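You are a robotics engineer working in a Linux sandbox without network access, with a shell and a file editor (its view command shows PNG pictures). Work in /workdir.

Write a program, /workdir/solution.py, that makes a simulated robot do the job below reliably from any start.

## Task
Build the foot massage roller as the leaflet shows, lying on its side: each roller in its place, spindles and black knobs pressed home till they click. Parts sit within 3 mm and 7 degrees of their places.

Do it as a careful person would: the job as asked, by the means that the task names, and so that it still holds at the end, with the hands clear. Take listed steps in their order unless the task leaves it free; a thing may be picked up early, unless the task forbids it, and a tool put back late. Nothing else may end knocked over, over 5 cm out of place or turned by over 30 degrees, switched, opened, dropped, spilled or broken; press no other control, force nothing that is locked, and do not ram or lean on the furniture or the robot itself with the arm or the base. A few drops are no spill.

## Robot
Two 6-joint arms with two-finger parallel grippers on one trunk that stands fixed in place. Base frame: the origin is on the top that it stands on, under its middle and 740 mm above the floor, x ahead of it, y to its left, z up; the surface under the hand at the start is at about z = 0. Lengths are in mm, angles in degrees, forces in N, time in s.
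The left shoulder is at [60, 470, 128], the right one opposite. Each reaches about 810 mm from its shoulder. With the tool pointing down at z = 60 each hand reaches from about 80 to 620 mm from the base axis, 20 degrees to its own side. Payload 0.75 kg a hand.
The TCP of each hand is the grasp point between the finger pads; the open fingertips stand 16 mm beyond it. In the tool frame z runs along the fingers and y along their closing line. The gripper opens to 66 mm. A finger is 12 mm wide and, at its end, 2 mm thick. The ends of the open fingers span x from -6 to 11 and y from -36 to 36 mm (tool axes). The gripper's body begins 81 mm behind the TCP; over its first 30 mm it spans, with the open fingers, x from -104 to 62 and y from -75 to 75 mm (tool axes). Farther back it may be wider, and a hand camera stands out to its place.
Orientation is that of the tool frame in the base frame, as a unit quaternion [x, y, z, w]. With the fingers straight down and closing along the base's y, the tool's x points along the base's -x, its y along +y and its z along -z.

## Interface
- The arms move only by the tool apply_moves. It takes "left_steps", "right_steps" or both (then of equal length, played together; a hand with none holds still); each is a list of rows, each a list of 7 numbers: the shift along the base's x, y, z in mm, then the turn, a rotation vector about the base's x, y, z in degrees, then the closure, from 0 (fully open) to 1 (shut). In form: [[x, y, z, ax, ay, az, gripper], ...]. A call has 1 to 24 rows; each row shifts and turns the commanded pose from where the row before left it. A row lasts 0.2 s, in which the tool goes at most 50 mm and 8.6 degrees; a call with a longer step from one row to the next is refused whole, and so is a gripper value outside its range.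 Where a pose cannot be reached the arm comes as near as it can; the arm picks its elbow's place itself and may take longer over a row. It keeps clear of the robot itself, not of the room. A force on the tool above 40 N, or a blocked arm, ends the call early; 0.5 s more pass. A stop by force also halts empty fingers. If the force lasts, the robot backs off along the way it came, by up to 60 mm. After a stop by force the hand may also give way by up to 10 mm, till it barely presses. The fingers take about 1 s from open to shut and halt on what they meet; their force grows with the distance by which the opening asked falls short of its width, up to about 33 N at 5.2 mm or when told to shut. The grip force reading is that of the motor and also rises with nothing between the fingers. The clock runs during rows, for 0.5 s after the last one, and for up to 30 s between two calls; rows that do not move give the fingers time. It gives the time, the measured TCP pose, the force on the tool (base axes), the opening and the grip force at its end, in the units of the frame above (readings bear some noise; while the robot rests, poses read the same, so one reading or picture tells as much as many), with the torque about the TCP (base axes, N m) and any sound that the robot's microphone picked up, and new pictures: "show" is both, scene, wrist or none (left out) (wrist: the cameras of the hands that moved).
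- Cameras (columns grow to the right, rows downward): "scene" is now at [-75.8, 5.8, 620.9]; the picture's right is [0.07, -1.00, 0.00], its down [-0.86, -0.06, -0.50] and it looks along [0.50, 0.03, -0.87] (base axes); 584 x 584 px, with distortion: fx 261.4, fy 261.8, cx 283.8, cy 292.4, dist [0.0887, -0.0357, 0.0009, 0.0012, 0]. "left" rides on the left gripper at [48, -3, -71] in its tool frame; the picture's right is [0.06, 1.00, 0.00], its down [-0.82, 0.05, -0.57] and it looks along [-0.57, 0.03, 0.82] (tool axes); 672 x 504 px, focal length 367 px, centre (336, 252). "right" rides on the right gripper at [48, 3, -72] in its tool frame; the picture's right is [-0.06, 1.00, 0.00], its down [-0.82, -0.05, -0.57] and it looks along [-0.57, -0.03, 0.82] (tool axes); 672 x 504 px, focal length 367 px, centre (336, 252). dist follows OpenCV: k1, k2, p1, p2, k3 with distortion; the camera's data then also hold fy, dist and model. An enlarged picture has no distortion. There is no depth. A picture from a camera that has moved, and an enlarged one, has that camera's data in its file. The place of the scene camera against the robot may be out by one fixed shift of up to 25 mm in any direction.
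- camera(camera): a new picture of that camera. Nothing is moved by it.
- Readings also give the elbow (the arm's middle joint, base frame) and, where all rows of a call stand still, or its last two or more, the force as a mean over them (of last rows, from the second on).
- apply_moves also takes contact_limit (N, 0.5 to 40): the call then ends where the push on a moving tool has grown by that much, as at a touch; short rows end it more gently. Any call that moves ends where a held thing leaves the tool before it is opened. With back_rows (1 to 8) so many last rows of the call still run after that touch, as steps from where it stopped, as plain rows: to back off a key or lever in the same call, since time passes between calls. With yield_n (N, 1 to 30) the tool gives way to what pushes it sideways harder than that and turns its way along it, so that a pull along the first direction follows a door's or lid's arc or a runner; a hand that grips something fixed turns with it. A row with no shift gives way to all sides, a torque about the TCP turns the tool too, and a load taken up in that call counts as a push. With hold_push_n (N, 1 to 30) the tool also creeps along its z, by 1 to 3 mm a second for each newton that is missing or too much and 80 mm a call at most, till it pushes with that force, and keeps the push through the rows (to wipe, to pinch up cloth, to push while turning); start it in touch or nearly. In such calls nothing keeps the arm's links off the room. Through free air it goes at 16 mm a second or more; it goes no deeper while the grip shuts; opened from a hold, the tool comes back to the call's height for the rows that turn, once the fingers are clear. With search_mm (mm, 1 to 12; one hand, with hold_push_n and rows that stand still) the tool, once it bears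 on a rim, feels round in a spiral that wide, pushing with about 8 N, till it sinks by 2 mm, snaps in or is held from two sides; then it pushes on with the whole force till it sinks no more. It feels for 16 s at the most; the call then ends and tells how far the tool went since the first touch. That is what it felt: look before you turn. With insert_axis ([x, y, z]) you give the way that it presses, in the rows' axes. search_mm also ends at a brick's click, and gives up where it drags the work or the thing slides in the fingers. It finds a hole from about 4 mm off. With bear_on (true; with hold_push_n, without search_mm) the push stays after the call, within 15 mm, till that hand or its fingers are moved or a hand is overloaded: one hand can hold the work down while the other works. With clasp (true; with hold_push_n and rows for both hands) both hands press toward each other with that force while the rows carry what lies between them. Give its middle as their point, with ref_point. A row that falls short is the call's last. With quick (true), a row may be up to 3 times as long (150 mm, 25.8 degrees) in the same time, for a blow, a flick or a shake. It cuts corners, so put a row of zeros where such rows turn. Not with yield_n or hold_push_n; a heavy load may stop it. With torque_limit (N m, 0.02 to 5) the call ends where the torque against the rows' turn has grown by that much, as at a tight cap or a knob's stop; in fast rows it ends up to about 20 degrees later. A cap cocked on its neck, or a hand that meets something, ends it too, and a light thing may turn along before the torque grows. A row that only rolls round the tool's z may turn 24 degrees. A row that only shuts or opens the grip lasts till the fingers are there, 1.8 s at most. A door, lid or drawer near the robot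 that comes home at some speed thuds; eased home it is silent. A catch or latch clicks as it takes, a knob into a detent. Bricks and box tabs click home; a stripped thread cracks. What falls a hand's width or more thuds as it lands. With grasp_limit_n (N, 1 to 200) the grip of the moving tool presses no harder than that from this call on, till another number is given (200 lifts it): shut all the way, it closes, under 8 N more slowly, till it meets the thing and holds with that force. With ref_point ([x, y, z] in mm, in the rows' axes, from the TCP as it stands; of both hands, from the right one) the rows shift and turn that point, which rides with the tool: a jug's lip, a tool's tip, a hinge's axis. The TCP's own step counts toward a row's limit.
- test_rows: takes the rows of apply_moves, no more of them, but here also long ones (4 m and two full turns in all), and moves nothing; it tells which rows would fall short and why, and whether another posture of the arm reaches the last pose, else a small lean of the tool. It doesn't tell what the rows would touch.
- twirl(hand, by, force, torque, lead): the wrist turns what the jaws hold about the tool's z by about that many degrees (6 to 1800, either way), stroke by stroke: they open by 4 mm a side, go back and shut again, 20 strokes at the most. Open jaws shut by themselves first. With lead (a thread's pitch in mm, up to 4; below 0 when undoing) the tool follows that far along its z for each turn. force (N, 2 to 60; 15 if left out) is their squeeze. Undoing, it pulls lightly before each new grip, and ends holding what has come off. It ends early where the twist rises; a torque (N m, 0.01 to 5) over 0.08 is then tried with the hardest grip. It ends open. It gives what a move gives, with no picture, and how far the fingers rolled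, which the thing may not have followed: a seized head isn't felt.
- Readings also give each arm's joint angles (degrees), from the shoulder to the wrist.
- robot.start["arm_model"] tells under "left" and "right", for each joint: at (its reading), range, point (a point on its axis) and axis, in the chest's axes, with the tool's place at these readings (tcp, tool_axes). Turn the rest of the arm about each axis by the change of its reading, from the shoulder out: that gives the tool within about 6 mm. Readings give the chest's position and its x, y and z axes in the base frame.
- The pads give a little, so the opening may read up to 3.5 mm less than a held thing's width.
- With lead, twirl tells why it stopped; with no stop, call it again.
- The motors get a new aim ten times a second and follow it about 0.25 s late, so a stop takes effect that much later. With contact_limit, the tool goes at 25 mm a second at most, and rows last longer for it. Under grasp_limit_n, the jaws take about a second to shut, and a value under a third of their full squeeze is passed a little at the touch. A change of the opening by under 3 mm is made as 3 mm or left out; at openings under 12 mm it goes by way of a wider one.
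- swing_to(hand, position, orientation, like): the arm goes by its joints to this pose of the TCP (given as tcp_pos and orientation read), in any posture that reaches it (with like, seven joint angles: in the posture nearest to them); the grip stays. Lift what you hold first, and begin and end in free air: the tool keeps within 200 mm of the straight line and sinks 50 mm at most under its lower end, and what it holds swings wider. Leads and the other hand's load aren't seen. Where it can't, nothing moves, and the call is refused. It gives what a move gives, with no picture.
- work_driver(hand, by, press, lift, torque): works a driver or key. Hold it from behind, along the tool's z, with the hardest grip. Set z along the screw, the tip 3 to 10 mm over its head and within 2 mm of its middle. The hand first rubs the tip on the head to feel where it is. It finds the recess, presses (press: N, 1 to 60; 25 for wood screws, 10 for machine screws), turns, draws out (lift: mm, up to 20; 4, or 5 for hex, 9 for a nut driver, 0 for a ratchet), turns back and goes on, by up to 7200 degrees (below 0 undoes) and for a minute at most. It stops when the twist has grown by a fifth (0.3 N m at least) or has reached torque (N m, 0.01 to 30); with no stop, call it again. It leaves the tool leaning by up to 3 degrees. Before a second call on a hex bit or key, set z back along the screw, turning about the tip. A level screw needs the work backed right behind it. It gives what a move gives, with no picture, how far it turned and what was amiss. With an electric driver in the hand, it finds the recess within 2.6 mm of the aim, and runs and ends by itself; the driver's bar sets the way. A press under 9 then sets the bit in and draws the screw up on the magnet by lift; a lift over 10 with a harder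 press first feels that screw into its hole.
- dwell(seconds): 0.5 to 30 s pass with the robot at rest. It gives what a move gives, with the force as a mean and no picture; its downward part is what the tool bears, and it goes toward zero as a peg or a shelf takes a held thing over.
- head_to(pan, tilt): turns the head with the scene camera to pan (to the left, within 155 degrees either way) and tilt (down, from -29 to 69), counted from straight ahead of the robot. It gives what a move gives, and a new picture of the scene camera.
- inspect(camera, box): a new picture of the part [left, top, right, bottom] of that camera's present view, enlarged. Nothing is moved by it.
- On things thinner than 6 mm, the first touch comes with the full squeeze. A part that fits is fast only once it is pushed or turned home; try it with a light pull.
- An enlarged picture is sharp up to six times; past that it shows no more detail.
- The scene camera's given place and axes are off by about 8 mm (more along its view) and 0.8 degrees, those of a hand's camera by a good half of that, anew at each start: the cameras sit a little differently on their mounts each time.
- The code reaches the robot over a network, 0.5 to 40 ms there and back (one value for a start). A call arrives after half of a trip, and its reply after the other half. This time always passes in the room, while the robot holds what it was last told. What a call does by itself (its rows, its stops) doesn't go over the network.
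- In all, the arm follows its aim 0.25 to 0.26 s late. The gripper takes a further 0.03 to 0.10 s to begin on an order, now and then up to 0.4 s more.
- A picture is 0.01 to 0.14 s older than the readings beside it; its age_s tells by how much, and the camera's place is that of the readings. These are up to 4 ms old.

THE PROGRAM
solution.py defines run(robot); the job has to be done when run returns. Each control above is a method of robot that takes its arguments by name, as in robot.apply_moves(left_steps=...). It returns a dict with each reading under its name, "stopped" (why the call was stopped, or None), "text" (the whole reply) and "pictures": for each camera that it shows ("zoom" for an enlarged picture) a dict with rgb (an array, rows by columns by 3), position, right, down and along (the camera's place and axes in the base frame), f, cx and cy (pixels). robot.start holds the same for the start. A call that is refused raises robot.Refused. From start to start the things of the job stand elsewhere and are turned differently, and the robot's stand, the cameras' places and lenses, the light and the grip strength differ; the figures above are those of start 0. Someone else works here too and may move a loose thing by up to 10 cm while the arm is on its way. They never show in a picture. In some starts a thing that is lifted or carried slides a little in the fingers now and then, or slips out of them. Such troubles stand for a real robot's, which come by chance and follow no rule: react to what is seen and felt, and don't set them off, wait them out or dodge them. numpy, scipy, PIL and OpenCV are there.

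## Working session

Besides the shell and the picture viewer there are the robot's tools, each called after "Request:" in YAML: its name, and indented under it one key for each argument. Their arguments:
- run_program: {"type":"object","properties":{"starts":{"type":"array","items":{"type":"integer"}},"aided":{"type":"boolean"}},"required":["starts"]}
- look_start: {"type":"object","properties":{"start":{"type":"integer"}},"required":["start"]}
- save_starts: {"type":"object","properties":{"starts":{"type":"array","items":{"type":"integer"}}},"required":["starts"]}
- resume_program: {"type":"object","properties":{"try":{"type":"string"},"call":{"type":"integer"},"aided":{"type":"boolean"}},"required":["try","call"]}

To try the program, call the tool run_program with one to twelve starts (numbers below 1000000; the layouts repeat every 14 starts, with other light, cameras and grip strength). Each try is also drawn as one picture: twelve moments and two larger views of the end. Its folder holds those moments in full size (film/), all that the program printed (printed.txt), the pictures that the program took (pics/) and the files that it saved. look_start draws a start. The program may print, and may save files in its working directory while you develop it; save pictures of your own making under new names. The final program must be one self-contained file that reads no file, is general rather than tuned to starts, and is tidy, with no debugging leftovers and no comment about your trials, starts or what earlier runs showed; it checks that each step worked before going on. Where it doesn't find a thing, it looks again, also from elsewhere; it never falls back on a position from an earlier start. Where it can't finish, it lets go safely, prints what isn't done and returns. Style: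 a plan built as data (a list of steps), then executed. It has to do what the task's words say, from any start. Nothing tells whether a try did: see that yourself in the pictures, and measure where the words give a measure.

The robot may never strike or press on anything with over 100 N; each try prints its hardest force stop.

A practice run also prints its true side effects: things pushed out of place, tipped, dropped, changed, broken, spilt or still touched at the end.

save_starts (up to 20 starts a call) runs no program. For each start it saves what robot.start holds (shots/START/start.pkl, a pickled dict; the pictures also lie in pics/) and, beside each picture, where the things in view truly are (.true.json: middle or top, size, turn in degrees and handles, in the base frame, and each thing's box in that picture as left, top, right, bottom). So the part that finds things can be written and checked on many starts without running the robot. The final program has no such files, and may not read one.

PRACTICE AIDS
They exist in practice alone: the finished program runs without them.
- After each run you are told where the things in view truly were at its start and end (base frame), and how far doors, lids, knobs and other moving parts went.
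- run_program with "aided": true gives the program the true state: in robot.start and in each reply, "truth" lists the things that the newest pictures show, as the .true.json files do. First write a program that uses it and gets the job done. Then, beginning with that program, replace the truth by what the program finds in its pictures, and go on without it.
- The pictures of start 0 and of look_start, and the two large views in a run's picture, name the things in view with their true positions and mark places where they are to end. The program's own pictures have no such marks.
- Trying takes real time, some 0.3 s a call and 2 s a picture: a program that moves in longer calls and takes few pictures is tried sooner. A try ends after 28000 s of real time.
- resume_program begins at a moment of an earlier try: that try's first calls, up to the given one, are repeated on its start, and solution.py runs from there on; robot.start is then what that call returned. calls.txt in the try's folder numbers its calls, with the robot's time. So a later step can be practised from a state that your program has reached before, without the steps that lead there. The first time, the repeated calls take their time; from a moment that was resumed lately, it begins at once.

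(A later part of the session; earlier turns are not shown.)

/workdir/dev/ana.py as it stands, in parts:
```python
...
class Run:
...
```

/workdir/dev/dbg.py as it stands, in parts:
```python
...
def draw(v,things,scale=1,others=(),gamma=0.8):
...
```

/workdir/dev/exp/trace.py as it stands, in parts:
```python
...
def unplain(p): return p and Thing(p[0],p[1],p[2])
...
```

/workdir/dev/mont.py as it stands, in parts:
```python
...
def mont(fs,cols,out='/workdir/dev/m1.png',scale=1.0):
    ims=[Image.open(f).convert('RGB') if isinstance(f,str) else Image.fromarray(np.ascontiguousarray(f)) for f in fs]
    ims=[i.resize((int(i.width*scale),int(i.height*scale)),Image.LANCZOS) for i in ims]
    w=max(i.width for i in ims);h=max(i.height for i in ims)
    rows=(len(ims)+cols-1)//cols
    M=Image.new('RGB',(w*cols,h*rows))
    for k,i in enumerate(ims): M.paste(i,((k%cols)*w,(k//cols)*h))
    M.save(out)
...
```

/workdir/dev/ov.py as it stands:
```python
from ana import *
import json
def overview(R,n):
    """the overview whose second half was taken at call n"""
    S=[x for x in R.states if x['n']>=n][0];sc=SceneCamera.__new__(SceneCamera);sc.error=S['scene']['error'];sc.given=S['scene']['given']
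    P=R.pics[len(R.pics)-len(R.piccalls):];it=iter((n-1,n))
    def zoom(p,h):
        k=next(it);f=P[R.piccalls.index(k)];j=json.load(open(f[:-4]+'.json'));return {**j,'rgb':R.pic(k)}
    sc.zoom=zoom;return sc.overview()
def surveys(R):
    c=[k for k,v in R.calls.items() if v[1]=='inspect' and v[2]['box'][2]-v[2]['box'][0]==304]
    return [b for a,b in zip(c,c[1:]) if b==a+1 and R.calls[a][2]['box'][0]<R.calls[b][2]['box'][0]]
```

Request:
run_program:
  starts: [108,109,110,111,112,113,114,115,116,117,118,119]

```text
start 108: the program ran to its end; ended at 1450 s after 976 calls; force stops 0; side effects: none; picture: runs/050_start108/film.png
truly, at the start (base frame, mm): dark cheek middle [214.0, 143.0, 8.0], turned -122.0 degrees; pale cheek middle [89.0, 149.0, 7.0], turned -88.0 degrees; ball roller middle [199.0, 380.0, 18.0], turned -72.0 degrees; ribbed roller middle [131.0, 289.0, 18.0], turned -90.0 degrees; ball roller middle [227.0, 466.0, 18.0], turned -76.0 degrees; ribbed roller middle [191.0, -44.0, 18.0], turned -69.0 degrees; studded roller middle [64.0, 301.0, 18.0], turned -66.0 degrees; ribbed roller middle [216.0, 291.0, 18.0], turned -67.0 degrees; spool roller middle [97.0, -11.0, 27.0], turned -96.0 degrees; spool roller middle [90.0, -225.0, 27.0], turned -55.0 degrees; studded roller middle [24.0, -102.0, 18.0], turned -112.0 degrees; ball roller middle [219.0, -120.0, 18.0], turned -71.0 degrees; studded roller middle [107.0, -92.0, 18.0], turned -125.0 degrees; wooden spindle middle [361.0, 454.0, 78.0], turned -90.0 degrees; end knob middle [345.0, 71.0, 10.0], turned -109.0 degrees; wooden spindle middle [361.0, 410.0, 78.0], turned -90.0 degrees
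truly, at the end (base frame, mm): dark cheek middle [204.0, 147.0, 8.0], turned -117.0 degrees; pale cheek middle [203.0, 147.0, 131.0], turned -117.0 degrees; ball roller middle [240.0, 212.0, 106.0], turned -110.0 degrees; ball roller middle [174.0, 78.0, 70.0], turned -152.0 degrees; ribbed roller middle [240.0, 212.0, 70.0], turned -40.0 degrees; studded roller middle [222.0, 166.0, 70.0], turned 41.0 degrees; ribbed roller middle [222.0, 165.0, 34.0], turned -132.0 degrees; spool roller middle [201.0, 121.0, 97.0], turned -148.0 degrees; spool roller middle [200.0, 120.0, 43.0], turned -102.0 degrees; ball roller middle [241.0, 212.0, 34.0], turned -74.0 degrees; studded roller middle [173.0, 79.0, 34.0], turned -149.0 degrees; end knob middle [241.0, 212.0, 148.0], turned -107.0 degrees; end knob middle [223.0, 165.0, 148.0], turned -136.0 degrees; end knob middle [173.0, 78.0, 148.0], turned -82.0 degrees; end knob middle [200.0, 121.0, 148.0], turned -75.0 degrees; spindle rack middle [358.0, 389.0, 20.0], turned -91.0 degrees
the pale cheek: the pale cheek slipped out of the fingers
the pale cheek: the pale cheek slipped out of the fingers
the pale cheek: no way is found to move the pale cheek
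the pale cheek: no way is found to move the pale cheek
The foot massage roller is built.

start 109: the program ran to its end; ended at 1056 s after 571 calls; force stops 0; side effects: none; picture: runs/050_start109/film.png
truly, at the start (base frame, mm): dark cheek middle [186.0, -20.0, 8.0], turned -103.0 degrees; pale cheek middle [90.0, -25.0, 7.0], turned -90.0 degrees; ball roller middle [201.0, 245.0, 18.0], turned -75.0 degrees; ribbed roller middle [90.0, 162.0, 18.0], turned -95.0 degrees; ball roller middle [31.0, 291.0, 18.0], turned -117.0 degrees; ribbed roller middle [288.0, -88.0, 18.0], turned -91.0 degrees; studded roller middle [122.0, 242.0, 18.0], turned -125.0 degrees; ribbed roller middle [211.0, 142.0, 18.0], turned -81.0 degrees; spool roller middle [17.0, -95.0, 27.0], turned -84.0 degrees; spool roller middle [18.0, -313.0, 27.0], turned -81.0 degrees; studded roller middle [-7.0, -198.0, 18.0], turned -115.0 degrees; ball roller middle [243.0, -259.0, 18.0], turned -63.0 degrees; studded roller middle [122.0, -301.0, 18.0], turned -74.0 degrees; wooden spindle middle [298.0, 210.0, 78.0], turned -73.0 degrees; end knob middle [386.0, -147.0, 10.0], turned -90.0 degrees; wooden spindle middle [310.0, 168.0, 78.0], turned -73.0 degrees
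truly, at the end (base frame, mm): dark cheek middle [187.0, -23.0, 8.0], turned -102.0 degrees; pale cheek middle [194.0, 99.0, 20.0], turned -105.0 degrees; ball roller middle [201.0, 245.0, 18.0], turned -75.0 degrees; ribbed roller middle [90.0, 162.0, 18.0], turned -95.0 degrees; ball roller middle [31.0, 291.0, 18.0], turned -117.0 degrees; ribbed roller middle [288.0, -88.0, 18.0], turned -91.0 degrees; studded roller middle [122.0, 242.0, 18.0], turned -125.0 degrees; ribbed roller middle [287.0, -5.0, 18.0], turned -171.0 degrees; spool roller middle [369.0, -38.0, 27.0], turned -134.0 degrees; spool roller middle [18.0, -313.0, 27.0], turned -81.0 degrees; studded roller middle [-7.0, -198.0, 18.0], turned -115.0 degrees; ball roller middle [243.0, -259.0, 18.0], turned -63.0 degrees; studded roller middle [122.0, -301.0, 18.0], turned -74.0 degrees; wooden spindle middle [175.0, -97.0, 76.0], turned -92.0 degrees; end knob middle [386.0, -147.0, 10.0], turned -90.0 degrees; wooden spindle middle [190.0, -49.0, 76.0], turned -146.0 degrees
laying out the parts: the pale cheek slipped out of the fingers
laying out the parts: the pale cheek slipped out of the fingers
pressing home spindle 1: the spindle is not in its place
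pressing home spindle 1: no click was heard
pressing home spindle 1: the spindle does not lie as it was seen
spindle 1: the spindle does not lie as it was seen
spindle 1: the spindle does not lie as it was seen
spindle 1: the spindle does not lie as it was seen
spindle 1: the spindle does not lie as it was seen
spindle 1: the spindle does not lie as it was seen
spindle 1: the spindle does not lie as it was seen
spindle 1: the spindle does not lie as it was seen
spindle 1: the spindle does not lie as it was seen
spindle 1: the spindle does not lie as it was seen
halted

start 110: the program ran to its end; ended at 1459 s after 1025 calls; force stops 0; side effects: none; picture: runs/050_start110/film.png
truly, at the start (base frame, mm): dark cheek middle [234.0, -39.0, 8.0], turned -105.0 degrees; pale cheek middle [116.0, -11.0, 7.0], turned -76.0 degrees; ball roller middle [230.0, 110.0, 18.0], turned -76.0 degrees; ribbed roller middle [99.0, 166.0, 18.0], turned -109.0 degrees; ball roller middle [48.0, 230.0, 18.0], turned -84.0 degrees; ribbed roller middle [339.0, -67.0, 18.0], turned -54.0 degrees; studded roller middle [135.0, 257.0, 18.0], turned -54.0 degrees; ribbed roller middle [320.0, 126.0, 18.0], turned -92.0 degrees; spool roller middle [24.0, -126.0, 27.0], turned -87.0 degrees; spool roller middle [4.0, -244.0, 27.0], turned -90.0 degrees; studded roller middle [139.0, -158.0, 18.0], turned -94.0 degrees; ball roller middle [225.0, -213.0, 18.0], turned -104.0 degrees; studded roller middle [83.0, -269.0, 18.0], turned -124.0 degrees; wooden spindle middle [307.0, 323.0, 78.0], turned -70.0 degrees; end knob middle [172.0, -223.0, 10.0], turned -67.0 degrees; wooden spindle middle [322.0, 282.0, 78.0], turned -70.0 degrees
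truly, at the end (base frame, mm): dark cheek middle [228.0, -43.0, 8.0], turned -104.0 degrees; pale cheek middle [229.0, -43.0, 131.0], turned -104.0 degrees; ball roller middle [251.0, 29.0, 34.0], turned 6.0 degrees; ribbed roller middle [243.0, -20.0, 106.0], turned -36.0 degrees; ball roller middle [251.0, 30.0, 106.0], turned -22.0 degrees; ribbed roller middle [242.0, -20.0, 34.0], turned -12.0 degrees; studded roller middle [243.0, -20.0, 70.0], turned 15.0 degrees; ribbed roller middle [251.0, 29.0, 70.0], turned -55.0 degrees; spool roller middle [231.0, -69.0, 43.0], turned -83.0 degrees; spool roller middle [231.0, -69.0, 97.0], turned -120.0 degrees; studded roller middle [213.0, -116.0, 34.0], turned 105.0 degrees; ball roller middle [214.0, -116.0, 70.0], turned -84.0 degrees; studded roller middle [214.0, -116.0, 106.0], turned 157.0 degrees; end knob middle [213.0, -116.0, 148.0], turned -90.0 degrees; end knob middle [243.0, -21.0, 148.0], turned -114.0 degrees; wooden spindle middle [243.0, -21.0, 76.0], turned -46.0 degrees
the ball roller of layer 1 on spindle 1: the ball roller does not lie as it was seen
The foot massage roller is built.

start 111: the program ran to its end; ended at 1708 s after 1189 calls; force stops 0; side effects: none; picture: runs/050_start111/film.png
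truly, at the start (base frame, mm): dark cheek middle [146.0, -2.0, 8.0], turned 88.0 degrees; pale cheek middle [253.0, -5.0, 7.0], turned 107.0 degrees; ball roller middle [127.0, -222.0, 18.0], turned 109.0 degrees; ribbed roller middle [236.0, -148.0, 18.0], turned 56.0 degrees; ball roller middle [252.0, -278.0, 18.0], turned 90.0 degrees; ribbed roller middle [193.0, 182.0, 18.0], turned 120.0 degrees; studded roller middle [306.0, -218.0, 18.0], turned 98.0 degrees; ribbed roller middle [77.0, -55.0, 18.0], turned 94.0 degrees; spool roller middle [358.0, 80.0, 27.0], turned 95.0 degrees; spool roller middle [245.0, 332.0, 27.0], turned 123.0 degrees; studded roller middle [98.0, 272.0, 18.0], turned 80.0 degrees; ball roller middle [126.0, 153.0, 18.0], turned 125.0 degrees; studded roller middle [236.0, 254.0, 18.0], turned 121.0 degrees; wooden spindle middle [40.0, -256.0, 78.0], turned 90.0 degrees; end knob middle [75.0, 80.0, 10.0], turned 63.0 degrees; wooden spindle middle [40.0, -212.0, 78.0], turned 90.0 degrees
truly, at the end (base frame, mm): dark cheek middle [238.0, 3.0, 8.0], turned 74.0 degrees; pale cheek middle [237.0, 3.0, 131.0], turned 74.0 degrees; ball roller middle [214.0, -68.0, 106.0], turned 43.0 degrees; ribbed roller middle [223.0, -18.0, 34.0], turned 29.0 degrees; ball roller middle [214.0, -68.0, 34.0], turned 110.0 degrees; ribbed roller middle [214.0, -68.0, 70.0], turned 142.0 degrees; studded roller middle [223.0, -19.0, 70.0], turned 110.0 degrees; ribbed roller middle [223.0, -19.0, 106.0], turned 151.0 degrees; spool roller middle [236.0, 30.0, 43.0], turned 75.0 degrees; spool roller middle [236.0, 29.0, 97.0], turned 30.0 degrees; studded roller middle [256.0, 76.0, 106.0], turned 132.0 degrees; ball roller middle [255.0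, 77.0, 70.0], turned -178.0 degrees; studded roller middle [255.0, 76.0, 34.0], turned 33.0 degrees; end knob middle [223.0, -19.0, 148.0], turned 83.0 degrees; end knob middle [255.0, 76.0, 148.0], turned 168.0 degrees; end knob middle [214.0, -68.0, 148.0], turned 140.0 degrees
the pale cheek: the pale cheek slipped out of the fingers
the pale cheek: the pale cheek slipped out of the fingers
The foot massage roller is built.

start 112: the program ran to its end; ended at 1514 s after 816 calls; force stops 1, the hardest at 40 N; side effects: none; picture: runs/050_start112/film.png
truly, at the start (base frame, mm): dark cheek middle [242.0, 9.0, 8.0], turned -96.0 degrees; pale cheek middle [130.0, 3.0, 7.0], turned -86.0 degrees; ball roller middle [153.0, 160.0, 18.0], turned -69.0 degrees; ribbed roller middle [81.0, 200.0, 18.0], turned -96.0 degrees; ball roller middle [183.0, 381.0, 18.0], turned -92.0 degrees; ribbed roller middle [235.0, -130.0, 18.0], turned -108.0 degrees; studded roller middle [55.0, 262.0, 18.0], turned -114.0 degrees; ribbed roller middle [248.0, 189.0, 18.0], turned -68.0 degrees; spool roller middle [99.0, -160.0, 27.0], turned -112.0 degrees; spool roller middle [127.0, -300.0, 27.0], turned -117.0 degrees; studded roller middle [-15.0, -129.0, 18.0], turned -88.0 degrees; ball roller middle [251.0, -198.0, 18.0], turned -98.0 degrees; studded roller middle [183.0, -234.0, 18.0], turned -85.0 degrees; wooden spindle middle [349.0, 325.0, 78.0], turned -94.0 degrees; end knob middle [352.0, -104.0, 10.0], turned -111.0 degrees; wooden spindle middle [346.0, 281.0, 78.0], turned -94.0 degrees
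truly, at the end (base frame, mm): dark cheek middle [241.0, 5.0, 8.0], turned -93.0 degrees; pale cheek middle [167.0, -123.0, 28.0], turned -112.0 degrees; ball roller middle [248.0, 80.0, 34.0], turned -54.0 degrees; ribbed roller middle [250.0, 29.0, 106.0], turned -33.0 degrees; ball roller middle [247.0, 80.0, 106.0], turned -45.0 degrees; ribbed roller middle [250.0, 29.0, 34.0], turned -75.0 degrees; studded roller middle [251.0, 29.0, 70.0], turned -32.0 degrees; ribbed roller middle [248.0, 79.0, 70.0], turned -130.0 degrees; spool roller middle [247.0, -20.0, 43.0], turned -63.0 degrees; spool roller middle [249.0, -20.0, 97.0], turned -73.0 degrees; studded roller middle [241.0, -71.0, 106.0], turned -122.0 degrees; ball roller middle [241.0, -71.0, 70.0], turned -81.0 degrees; studded roller middle [241.0, -70.0, 34.0], turned -89.0 degrees; wooden spindle middle [240.0, -70.0, 76.0], turned -99.0 degrees; end knob middle [352.0, -104.0, 10.0], turned -111.0 degrees; wooden spindle middle [248.0, -20.0, 76.0], turned -73.0 degrees
laying out the parts: the pale cheek slipped out of the fingers
laying out the parts: no way is found to move the pale cheek
laying out the parts: the pale cheek does not lie as it was seen
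the ribbed roller of layer 1 on spindle 2: the right arm was stopped: stopped in row 3 (right hand): the force on the tool passed its limit at 40 N (the readings are from after the stop); the commanded pose is now the measured one
the pale cheek: no way is found to move the pale cheek
the pale cheek: no way is found to move the pale cheek
the pale cheek: no way is found to move the pale cheek
the pale cheek: no way is found to move the pale cheek
the pale cheek: no way is found to move the pale cheek
the pale cheek: no way is found to move the pale cheek
the pale cheek: no way is found to move the pale cheek
the pale cheek: no way is found to move the pale cheek
the pale cheek: no way is found to move the pale cheek
halted

start 113: the program ran to its end; ended at 1631 s after 934 calls; force stops 0; side effects: none; picture: runs/050_start113/film.png
truly, at the start (base frame, mm): dark cheek middle [234.0, -5.0, 8.0], turned -96.0 degrees; pale cheek middle [97.0, 17.0, 7.0], turned -93.0 degrees; ball roller middle [110.0, 186.0, 18.0], turned -108.0 degrees; ribbed roller middle [207.0, 135.0, 18.0], turned -69.0 degrees; ball roller middle [122.0, 342.0, 18.0], turned -106.0 degrees; ribbed roller middle [232.0, -158.0, 18.0], turned -125.0 degrees; studded roller middle [132.0, 274.0, 18.0], turned -88.0 degrees; ribbed roller middle [209.0, 206.0, 18.0], turned -101.0 degrees; spool roller middle [96.0, -163.0, 27.0], turned -81.0 degrees; spool roller middle [17.0, -277.0, 27.0], turned -117.0 degrees; studded roller middle [10.0, -111.0, 18.0], turned -114.0 degrees; ball roller middle [190.0, -235.0, 18.0], turned -101.0 degrees; studded roller middle [181.0, -322.0, 18.0], turned -88.0 degrees; wooden spindle middle [298.0, 300.0, 78.0], turned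 -80.0 degrees; end knob middle [368.0, -60.0, 10.0], turned -115.0 degrees; wooden spindle middle [306.0, 257.0, 78.0], turned -80.0 degrees
truly, at the end (base frame, mm): dark cheek middle [249.0, -9.0, 8.0], turned -86.0 degrees; pale cheek middle [392.0, 101.0, 7.0], turned -28.0 degrees; ball roller middle [248.0, 66.0, 34.0], turned -72.0 degrees; ribbed roller middle [221.0, -58.0, 18.0], turned -70.0 degrees; ball roller middle [247.0, 67.0, 106.0], turned -17.0 degrees; ribbed roller middle [248.0, 67.0, 70.0], turned -166.0 degrees; studded roller middle [256.0, 16.0, 70.0], turned -145.0 degrees; ribbed roller middle [256.0, 17.0, 34.0], turned -144.0 degrees; spool roller middle [260.0, -33.0, 43.0], turned -149.0 degrees; spool roller middle [260.0, -32.0, 97.0], turned 157.0 degrees; studded roller middle [10.0, -111.0, 18.0], turned -114.0 degrees; ball roller middle [258.0, -83.0, 70.0], turned -63.0 degrees; studded roller middle [259.0, -83.0, 34.0], turned -123.0 degrees; wooden spindle middle [258.0, -83.0, 76.0], turned -115.0 degrees; end knob middle [368.0, -60.0, 10.0], turned -115.0 degrees; wooden spindle middle [260.0, -33.0, 76.0], turned -56.0 degrees
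laying out the parts: the pale cheek slipped out of the fingers
the ribbed roller of layer 1 on spindle 2: the left hand has landed on something
the ribbed roller of layer 1 on spindle 2: the left hand has landed on something
the ribbed roller of layer 1 on spindle 2: the left hand has landed on something
the ribbed roller of layer 1 on spindle 2: no way is found to move the ribbed roller
the ribbed roller of layer 1 on spindle 2: no way is found to move the ribbed roller
the ribbed roller of layer 1 on spindle 2: no way is found to move the ribbed roller
the ribbed roller of layer 2 on spindle 1: no way is found to move the ribbed roller
the ribbed roller of layer 2 on spindle 1: no way is found to move the ribbed roller
the ribbed roller of layer 2 on spindle 1: no way is found to move the ribbed roller
the ribbed roller of layer 2 on spindle 1: no way is found to move the ribbed roller
the ribbed roller of layer 2 on spindle 1: no way is found to move the ribbed roller
the ribbed roller of layer 2 on spindle 1: no way is found to move the ribbed roller
the ribbed roller of layer 3 on spindle 2: no way is found to move the ribbed roller
the ribbed roller of layer 3 on spindle 2: no way is found to move the ribbed roller
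the ribbed roller of layer 3 on spindle 2: no way is found to move the ribbed roller
the ribbed roller of layer 3 on spindle 2: no way is found to move the ribbed roller
the ribbed roller of layer 3 on spindle 2: no way is found to move the ribbed roller
the ribbed roller of layer 3 on spindle 2: no way is found to move the ribbed roller
the ribbed roller of layer 3 on spindle 2: no way is found to move the ribbed roller
the ribbed roller of layer 3 on spindle 2: no way is found to move the ribbed roller
the ribbed roller of layer 3 on spindle 2: no way is found to move the ribbed roller
halted

start 114: the program ran to its end; ended at 1415 s after 970 calls; force stops 0; side effects: none; picture: runs/050_start114/film.png
truly, at the start (base frame, mm): dark cheek middle [198.0, 13.0, 8.0], turned -83.0 degrees; pale cheek middle [107.0, 42.0, 7.0], turned -86.0 degrees; ball roller middle [279.0, 300.0, 18.0], turned -83.0 degrees; ribbed roller middle [113.0, 208.0, 18.0], turned -92.0 degrees; ball roller middle [22.0, 303.0, 18.0], turned -117.0 degrees; ribbed roller middle [222.0, -154.0, 18.0], turned -80.0 degrees; studded roller middle [170.0, 279.0, 18.0], turned -99.0 degrees; ribbed roller middle [211.0, 157.0, 18.0], turned -67.0 degrees; spool roller middle [156.0, -137.0, 27.0], turned -83.0 degrees; spool roller middle [130.0, -323.0, 27.0], turned -114.0 degrees; studded roller middle [73.0, -242.0, 18.0], turned -89.0 degrees; ball roller middle [240.0, -224.0, 18.0], turned -72.0 degrees; studded roller middle [227.0, -342.0, 18.0], turned -82.0 degrees; wooden spindle middle [361.0, 348.0, 78.0], turned -92.0 degrees; end knob middle [339.0, -48.0, 10.0], turned -85.0 degrees; wooden spindle middle [360.0, 304.0, 78.0], turned -92.0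 degrees
truly, at the end (base frame, mm): dark cheek middle [199.0, 15.0, 8.0], turned -84.0 degrees; pale cheek middle [199.0, 16.0, 131.0], turned 96.0 degrees; ball roller middle [195.0, 90.0, 34.0], turned -119.0 degrees; ribbed roller middle [194.0, 91.0, 70.0], turned -55.0 degrees; ribbed roller middle [205.0, 42.0, 106.0], turned -107.0 degrees; studded roller middle [205.0, 41.0, 70.0], turned -106.0 degrees; ribbed roller middle [205.0, 42.0, 34.0], turned -178.0 degrees; spool roller middle [211.0, -8.0, 43.0], turned -96.0 degrees; spool roller middle [211.0, -8.0, 97.0], turned 157.0 degrees; studded roller middle [211.0, -59.0, 106.0], turned -145.0 degrees; ball roller middle [211.0, -58.0, 70.0], turned -40.0 degrees; studded roller middle [212.0, -58.0, 34.0], turned -45.0 degrees; wooden spindle middle [211.0, -59.0, 76.0], turned -124.0 degrees; end knob middle [195.0, 90.0, 148.0], turned -111.0 degrees; wooden spindle middle [211.0, -8.0, 76.0], turned -143.0 degrees; end knob middle [205.0, 41.0, 148.0], turned -100.0 degrees
the pale cheek: the pale cheek slipped out of the fingers
the pale cheek: the pale cheek slipped out of the fingers
The foot massage roller is built.

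start 115: the program ran to its end; ended at 1336 s after 958 calls; force stops 0; side effects: none; picture: runs/050_start115/film.png
truly, at the start (base frame, mm): dark cheek middle [234.0, 12.0, 8.0], turned -101.0 degrees; pale cheek middle [107.0, -9.0, 7.0], turned -90.0 degrees; ball roller middle [187.0, 201.0, 18.0], turned -66.0 degrees; ribbed roller middle [85.0, 186.0, 18.0], turned -112.0 degrees; ball roller middle [231.0, 357.0, 18.0], turned -76.0 degrees; ribbed roller middle [185.0, -156.0, 18.0], turned -82.0 degrees; studded roller middle [187.0, 280.0, 18.0], turned -112.0 degrees; ribbed roller middle [264.0, 161.0, 18.0], turned -69.0 degrees; spool roller middle [69.0, -153.0, 27.0], turned -62.0 degrees; spool roller middle [41.0, -253.0, 27.0], turned -57.0 degrees; studded roller middle [147.0, -235.0, 18.0], turned -97.0 degrees; ball roller middle [244.0, -216.0, 18.0], turned -75.0 degrees; studded roller middle [201.0, -299.0, 18.0], turned -93.0 degrees; wooden spindle middle [338.0, 345.0, 78.0], turned -92.0 degrees; end knob middle [327.0, -132.0, 10.0], turned -96.0 degrees; wooden spindle middle [337.0, 301.0, 78.0], turned -92.0 degrees
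truly, at the end (base frame, mm): dark cheek middle [233.0, 18.0, 8.0], turned -103.0 degrees; pale cheek middle [233.0, 18.0, 131.0], turned -103.0 degrees; ball roller middle [254.0, 89.0, 34.0], turned -72.0 degrees; ribbed roller middle [254.0, 90.0, 70.0], turned -78.0 degrees; ball roller middle [253.0, 90.0, 106.0], turned -143.0 degrees; ribbed roller middle [247.0, 40.0, 106.0], turned -133.0 degrees; studded roller middle [247.0, 40.0, 70.0], turned -180.0 degrees; ribbed roller middle [247.0, 40.0, 34.0], turned 123.0 degrees; spool roller middle [235.0, -8.0, 43.0], turned -153.0 degrees; spool roller middle [236.0, -8.0, 97.0], turned -147.0 degrees; studded roller middle [220.0, -56.0, 34.0], turned -103.0 degrees; ball roller middle [219.0, -56.0, 70.0], turned -50.0 degrees; studded roller middle [220.0, -56.0, 106.0], turned -104.0 degrees; wooden spindle middle [220.0, -56.0, 76.0], turned -113.0 degrees; end knob middle [247.0, 40.0, 148.0], turned -141.0 degrees; wooden spindle middle [236.0, -9.0, 76.0], turned -91.0 degrees
The foot massage roller is built.

start 116: the program ran to its end; ended at 1572 s after 1070 calls; force stops 0; side effects: none; picture: runs/050_start116/film.png
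truly, at the start (base frame, mm): dark cheek middle [124.0, 24.0, 8.0], turned 92.0 degrees; pale cheek middle [292.0, -45.0, 7.0], turned 90.0 degrees; ball roller middle [170.0, -227.0, 18.0], turned 66.0 degrees; ribbed roller middle [191.0, -50.0, 18.0], turned 82.0 degrees; ball roller middle [170.0, -301.0, 18.0], turned 121.0 degrees; ribbed roller middle [200.0, 80.0, 18.0], turned 68.0 degrees; studded roller middle [256.0, -254.0, 18.0], turned 87.0 degrees; ribbed roller middle [148.0, -126.0, 18.0], turned 96.0 degrees; spool roller middle [276.0, 178.0, 27.0], turned 116.0 degrees; spool roller middle [198.0, 361.0, 27.0], turned 75.0 degrees; studded roller middle [340.0, 234.0, 18.0], turned 92.0 degrees; ball roller middle [172.0, 183.0, 18.0], turned 84.0 degrees; studded roller middle [100.0, 326.0, 18.0], turned 87.0 degrees; wooden spindle middle [76.0, -274.0, 78.0], turned 104.0 degrees; end knob middle [19.0, 177.0, 10.0], turned 86.0 degrees; wooden spindle middle [65.0, -231.0, 78.0], turned 104.0 degrees
truly, at the end (base frame, mm): dark cheek middle [278.0, 32.0, 8.0], turned 76.0 degrees; pale cheek middle [277.0, 32.0, 131.0], turned 76.0 degrees; ball roller middle [257.0, -40.0, 34.0], turned 108.0 degrees; ribbed roller middle [264.0, 10.0, 34.0], turned 31.0 degrees; ball roller middle [257.0, -40.0, 106.0], turned -179.0 degrees; ribbed roller middle [264.0, 10.0, 106.0], turned 70.0 degrees; studded roller middle [264.0, 11.0, 70.0], turned 36.0 degrees; ribbed roller middle [257.0, -39.0, 70.0], turned 59.0 degrees; spool roller middle [276.0, 58.0, 43.0], turned -56.0 degrees; spool roller middle [275.0, 58.0, 97.0], turned -11.0 degrees; studded roller middle [292.0, 105.0, 34.0], turned 89.0 degrees; ball roller middle [292.0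, 106.0, 70.0], turned 52.0 degrees; studded roller middle [292.0, 107.0, 106.0], turned -170.0 degrees; end knob middle [292.0, 106.0, 148.0], turned 150.0 degrees; end knob middle [264.0, 10.0, 148.0], turned -10.0 degrees; end knob middle [257.0, -40.0, 148.0], turned 170.0 degrees
laying out the parts: the pale cheek slipped out of the fingers
The foot massage roller is built.

start 117: the program ran to its end; ended at 1514 s after 1083 calls; force stops 0; side effects: none; picture: runs/050_start117/film.png
truly, at the start (base frame, mm): dark cheek middle [225.0, -6.0, 8.0], turned -79.0 degrees; pale cheek middle [102.0, -75.0, 7.0], turned -87.0 degrees; ball roller middle [196.0, 312.0, 18.0], turned -117.0 degrees; ribbed roller middle [43.0, 124.0, 18.0], turned -71.0 degrees; ball roller middle [194.0, 214.0, 18.0], turned -95.0 degrees; ribbed roller middle [194.0, -163.0, 18.0], turned -81.0 degrees; studded roller middle [21.0, 246.0, 18.0], turned -104.0 degrees; ribbed roller middle [126.0, 188.0, 18.0], turned -75.0 degrees; spool roller middle [29.0, -111.0, 27.0], turned -79.0 degrees; spool roller middle [222.0, -355.0, 27.0], turned -114.0 degrees; studded roller middle [57.0, -229.0, 18.0], turned -99.0 degrees; ball roller middle [187.0, -238.0, 18.0], turned -80.0 degrees; studded roller middle [205.0, -296.0, 18.0], turned -72.0 degrees; wooden spindle middle [330.0, 307.0, 78.0], turned -105.0 degrees; end knob middle [253.0, -191.0, 10.0], turned -76.0 degrees; wooden spindle middle [318.0, 265.0, 78.0], turned -105.0 degrees
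truly, at the end (base frame, mm): dark cheek middle [221.0, -3.0, 8.0], turned -80.0 degrees; pale cheek middle [221.0, -3.0, 131.0], turned -80.0 degrees; ribbed roller middle [212.0, 71.0, 70.0], turned -29.0 degrees; ball roller middle [211.0, 71.0, 34.0], turned -129.0 degrees; ribbed roller middle [225.0, 23.0, 106.0], turned -6.0 degrees; studded roller middle [237.0, -76.0, 106.0], turned -34.0 degrees; ribbed roller middle [224.0, 23.0, 34.0], turned 20.0 degrees; spool roller middle [234.0, -27.0, 97.0], turned -144.0 degrees; spool roller middle [233.0, -27.0, 43.0], turned -49.0 degrees; studded roller middle [224.0, 23.0, 70.0], turned -161.0 degrees; ball roller middle [237.0, -76.0, 70.0], turned -47.0 degrees; studded roller middle [236.0, -77.0, 34.0], turned -80.0 degrees; wooden spindle middle [237.0, -77.0, 76.0], turned -92.0 degrees; end knob middle [211.0, 71.0, 148.0], turned -105.0 degrees; wooden spindle middle [233.0, -27.0, 76.0], turned -90.0 degrees; end knob middle [237.0, -77.0, 148.0], turned -92.0 degrees
laying out the parts: the pale cheek slipped out of the fingers
the pale cheek: the pale cheek slipped out of the fingers
The foot massage roller is built.

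start 118: the program ran to its end; ended at 1361 s after 947 calls; force stops 0; side effects: none; picture: runs/050_start118/film.png
truly, at the start (base frame, mm): dark cheek middle [268.0, 44.0, 8.0], turned -94.0 degrees; pale cheek middle [161.0, 43.0, 7.0], turned -102.0 degrees; ball roller middle [217.0, 285.0, 18.0], turned -105.0 degrees; ribbed roller middle [66.0, 182.0, 18.0], turned -115.0 degrees; ball roller middle [23.0, 298.0, 18.0], turned -107.0 degrees; ribbed roller middle [235.0, -138.0, 18.0], turned -108.0 degrees; studded roller middle [138.0, 263.0, 18.0], turned -63.0 degrees; ribbed roller middle [180.0, 200.0, 18.0], turned -97.0 degrees; spool roller middle [8.0, -95.0, 27.0], turned -64.0 degrees; spool roller middle [156.0, -309.0, 27.0], turned -106.0 degrees; studded roller middle [126.0, -106.0, 18.0], turned -61.0 degrees; ball roller middle [205.0, -202.0, 18.0], turned -92.0 degrees; studded roller middle [105.0, -231.0, 18.0], turned -53.0 degrees; wooden spindle middle [322.0, 372.0, 78.0], turned -103.0 degrees; end knob middle [311.0, -87.0, 10.0], turned -96.0 degrees; wooden spindle middle [312.0, 329.0, 78.0], turned -103.0 degrees
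truly, at the end (base frame, mm): dark cheek middle [268.0, 42.0, 8.0], turned -94.0 degrees; pale cheek middle [267.0, 43.0, 131.0], turned -94.0 degrees; ball roller middle [277.0, 117.0, 34.0], turned -136.0 degrees; ribbed roller middle [277.0, 117.0, 70.0], turned -60.0 degrees; ball roller middle [276.0, 117.0, 106.0], turned -13.0 degrees; ribbed roller middle [278.0, 67.0, 106.0], turned -168.0 degrees; studded roller middle [278.0, 67.0, 70.0], turned -103.0 degrees; ribbed roller middle [278.0, 67.0, 34.0], turned -138.0 degrees; spool roller middle [275.0, 16.0, 97.0], turned -88.0 degrees; spool roller middle [274.0, 16.0, 43.0], turned 12.0 degrees; studded roller middle [267.0, -32.0, 34.0], turned -76.0 degrees; ball roller middle [266.0, -32.0, 70.0], turned -70.0 degrees; studded roller middle [266.0, -34.0, 106.0], turned -135.0 degrees; wooden spindle middle [266.0, -33.0, 76.0], turned -80.0 degrees; end knob middle [277.0, 117.0, 148.0], turned -160.0 degrees; end knob middle [275.0, 17.0, 148.0], turned -151.0 degrees
The foot massage roller is built.

start 119: the program ran to its end; ended at 1587 s after 859 calls; force stops 0; side effects: none; picture: runs/050_start119/film.png
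truly, at the start (base frame, mm): dark cheek middle [209.0, -1.0, 8.0], turned -81.0 degrees; pale cheek middle [101.0, 18.0, 7.0], turned -91.0 degrees; ball roller middle [205.0, 254.0, 18.0], turned -116.0 degrees; ribbed roller middle [65.0, 176.0, 18.0], turned -95.0 degrees; ball roller middle [30.0, 260.0, 18.0], turned -122.0 degrees; ribbed roller middle [125.0, -155.0, 18.0], turned -88.0 degrees; studded roller middle [166.0, 328.0, 18.0], turned -107.0 degrees; ribbed roller middle [211.0, 171.0, 18.0], turned -75.0 degrees; spool roller middle [27.0, -100.0, 27.0], turned -102.0 degrees; spool roller middle [-2.0, -276.0, 27.0], turned -124.0 degrees; studded roller middle [52.0, -192.0, 18.0], turned -96.0 degrees; ball roller middle [223.0, -216.0, 18.0], turned -106.0 degrees; studded roller middle [353.0, -258.0, 18.0], turned -65.0 degrees; wooden spindle middle [343.0, 213.0, 78.0], turned -107.0 degrees; end knob middle [304.0, -37.0, 10.0], turned -82.0 degrees; wooden spindle middle [330.0, 171.0, 78.0], turned -107.0 degrees
truly, at the end (base frame, mm): dark cheek middle [210.0, 4.0, 8.0], turned -79.0 degrees; pale cheek middle [281.0, -37.0, 18.0], turned -93.0 degrees; ball roller middle [198.0, 78.0, 34.0], turned -106.0 degrees; ribbed roller middle [199.0, 78.0, 70.0], turned -60.0 degrees; ball roller middle [198.0, 78.0, 106.0], turned -74.0 degrees; ribbed roller middle [213.0, 31.0, 106.0], turned -156.0 degrees; studded roller middle [213.0, 30.0, 70.0], turned -114.0 degrees; ribbed roller middle [213.0, 31.0, 34.0], turned -79.0 degrees; spool roller middle [223.0, -19.0, 43.0], turned -174.0 degrees; spool roller middle [222.0, -19.0, 97.0], turned 125.0 degrees; studded roller middle [228.0, -69.0, 106.0], turned -149.0 degrees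; ball roller middle [227.0, -69.0, 70.0], turned -67.0 degrees; studded roller middle [227.0, -69.0, 34.0], turned -27.0 degrees; wooden spindle middle [228.0, -69.0, 76.0], turned -110.0 degrees; wooden spindle middle [223.0, -19.0, 76.0], turned -109.0 degrees; end knob middle [408.0, -162.0, 10.0], turned -65.0 degrees
laying out the parts: the pale cheek slipped out of the fingers
the spool roller of layer 2 on spindle 3: the spool roller does not lie as it was seen
the pale cheek: the pale cheek slipped out of the fingers
the pale cheek: the pale cheek does not lie as it was seen
the pale cheek: the pale cheek does not lie as it was seen
the pale cheek: the pale cheek does not lie as it was seen
the pale cheek: the pale cheek does not lie as it was seen
the pale cheek: the pale cheek does not lie as it was seen
the pale cheek: the pale cheek does not lie as it was seen
the pale cheek: the pale cheek does not lie as it was seen
the pale cheek: the pale cheek does not lie as it was seen
halted
```

```bash
cd /workdir/dev; for s in 109 112 113 119; do echo == $s; grep "DROP\|SHOVE\|look_around\|SETBACK\|move pale" ../runs/050_start$s/trace.txt | head -14 | cut -c1-150 | awk '{k=$0; sub(/^ *[0-9]+ +[0-9]+/,"",k); if (c[k]++<2) print}'; done; python3 -c "
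from ov import *
ims=[]
for s,k in ((109,-1),(112,0),(112,-1),(113,0),(113,-1),(119,-1)):
    R=Run(f'050_start{s}');dr=[int(l.split()[0]) for l in open(R.dir+'/trace.txt') if 'DROP' in l]
    S=R.states[-1] if k else [x for x in R.states if x['n']>dr[0]][0]
    n=[k for k in surveys(R) if k<=S['n']][-1];v=overview(R,n);T=[unplain(p) for p in S['things']]
    im=draw(v,[t for t in T if not t.upright or 'cheek' in t.kind],1)[40:480,260:940].copy();cv2.putText(im,f'{s} {n}',(5,15),0,0.5,(255,255,255));ims.append(im)
mont(ims,2,'m1.png')"
```

```text
== 109
  93   203   move pale cheek [102.8 -27.2   6.9] left tilt48 J[-74.1  19.2 123.7 -94.8  29.4 123.7] -> None [313.2 375.3   0. ]
 124   258   DROP at [162.1, 116.8, 94.1]
 126   261   SETBACK the pale cheek slipped out of the fingers
 130   268   move pale cheek [124.6  21.6   7. ] left tilt20 J[-74.2  16.9 112.5 -19.2  41.   56.9] -> None [329.1 366.9   0. ]
 144   308   DROP at [210.1, 168.3, 169.6]
 146   312   SETBACK the pale cheek slipped out of the fingers
 408   674   SETBACK the spindle is not in its place
 429   702   SETBACK no click was heard
 440   724   SETBACK the spindle does not lie as it was seen
 477   809   SETBACK the spindle does not lie as it was seen
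== 112
  77   156   move pale cheek [138.5   2.7   7. ] right tilt30 J[ 75.3  20.7 109.3  29.7  28.6 -55.1] -> None [ 311.4 -364.3    0. ]
  89   206   DROP at [188.1, -107.6, 89.8]
  91   210   SETBACK the pale cheek slipped out of the fingers
  95   215   SETBACK no way is found to move the pale cheek
 123   314   move pale cheek [ 199.8 -102.4    6.9] right tilt0 J[ 70.1  11.5 117.3  -3.5  52.3 -25.1] -> None [ 284.4 -349.8    0. ]
 126   349   SETBACK the pale cheek does not lie as it was seen
 402   758   SETBACK the right arm was stopped: stopped in row 3 (right hand): the force on the tool passed its limit at 40 N (the readings are from a
 789  1300   SETBACK no way is found to move the pale cheek
== 113
  74   150   move pale cheek [96.5 16.1  7. ] left tilt48 J[ -74.6   12.9  135.1 -118.9   21.9  141.4] -> None [361.  374.1   0. ]
  88   205   DROP at [284.6, 285.2, 189.8]
  90   208   SETBACK the pale cheek slipped out of the fingers
 111   254   SETBACK the dark cheek is not where it was
 356   590   SETBACK no way is found to move the ribbed roller
 356   590   SHOVE left [251.3 118.5  12.8] [336.2  69.5  12.8] z[-0.3 -0.3 -0.9]
 368   614   SETBACK the left hand has landed on something
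 374   622   SETBACK no way is found to move the ribbed roller
 374   622   SHOVE left [251.3 118.5  12.8] [336.2  69.5  12.8] z[-0.1 -0.2 -1. ]
 389   649   SETBACK the left hand has landed on something
 395   658   SHOVE left [257.7 127.1  12.8] [327.   57.8  12.8] z[-0.2 -0.2 -1. ]
== 119
  87   200   move pale cheek [101.7  16.7   7. ] left tilt48 J[ -74.1   16.3  129.6 -111.1   22.3  129.5] -> None [343.4 351.7   0. ]
 101   242   DROP at [114.2, 20.7, 80.3]
 103   246   SETBACK the pale cheek slipped out of the fingers
 108   254   move pale cheek [100.8  14.8   7. ] left tilt30 J[-74.9  10.3 127.1 -44.5  20.9  64.8] -> None [376.3 -36.7   0. ]
 553   904   SETBACK the spool roller does not lie as it was seen
 731  1150   move pale cheek [374.8 -35.1   6.4] right tilt10 J[ 50.3  36.8  75.    9.2  59.5 -21.1] -> dark cheek [210.7   4.8 123.7]
 743  1171   DROP at [243.8, -28.4, 197.1]
 745  1174   SETBACK the pale cheek slipped out of the fingers
 775  1240   move pale cheek [290.8 -37.8   7. ] right tilt30 J[ 47.   17.6 114.   45.9  35.  -74.8] -> dark cheek [210.7   4.7 123.7]
 778  1268   SETBACK the pale cheek does not lie as it was seen
 783  1274   move pale cheek [290.5 -36.6   7. ] right tilt55 J[  39.8   24.8  118.2   92.3   46.5 -127.3] -> dark cheek [210.6   4.7 123.7]
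 788  1307   SETBACK the pale cheek does not lie as it was seen
 794  1316   move pale cheek [290.6 -36.6   7. ] right tilt55 J[  39.8   24.8  118.3   92.3   46.5 -127.3] -> dark cheek [210.7   4.7 123.7]
```

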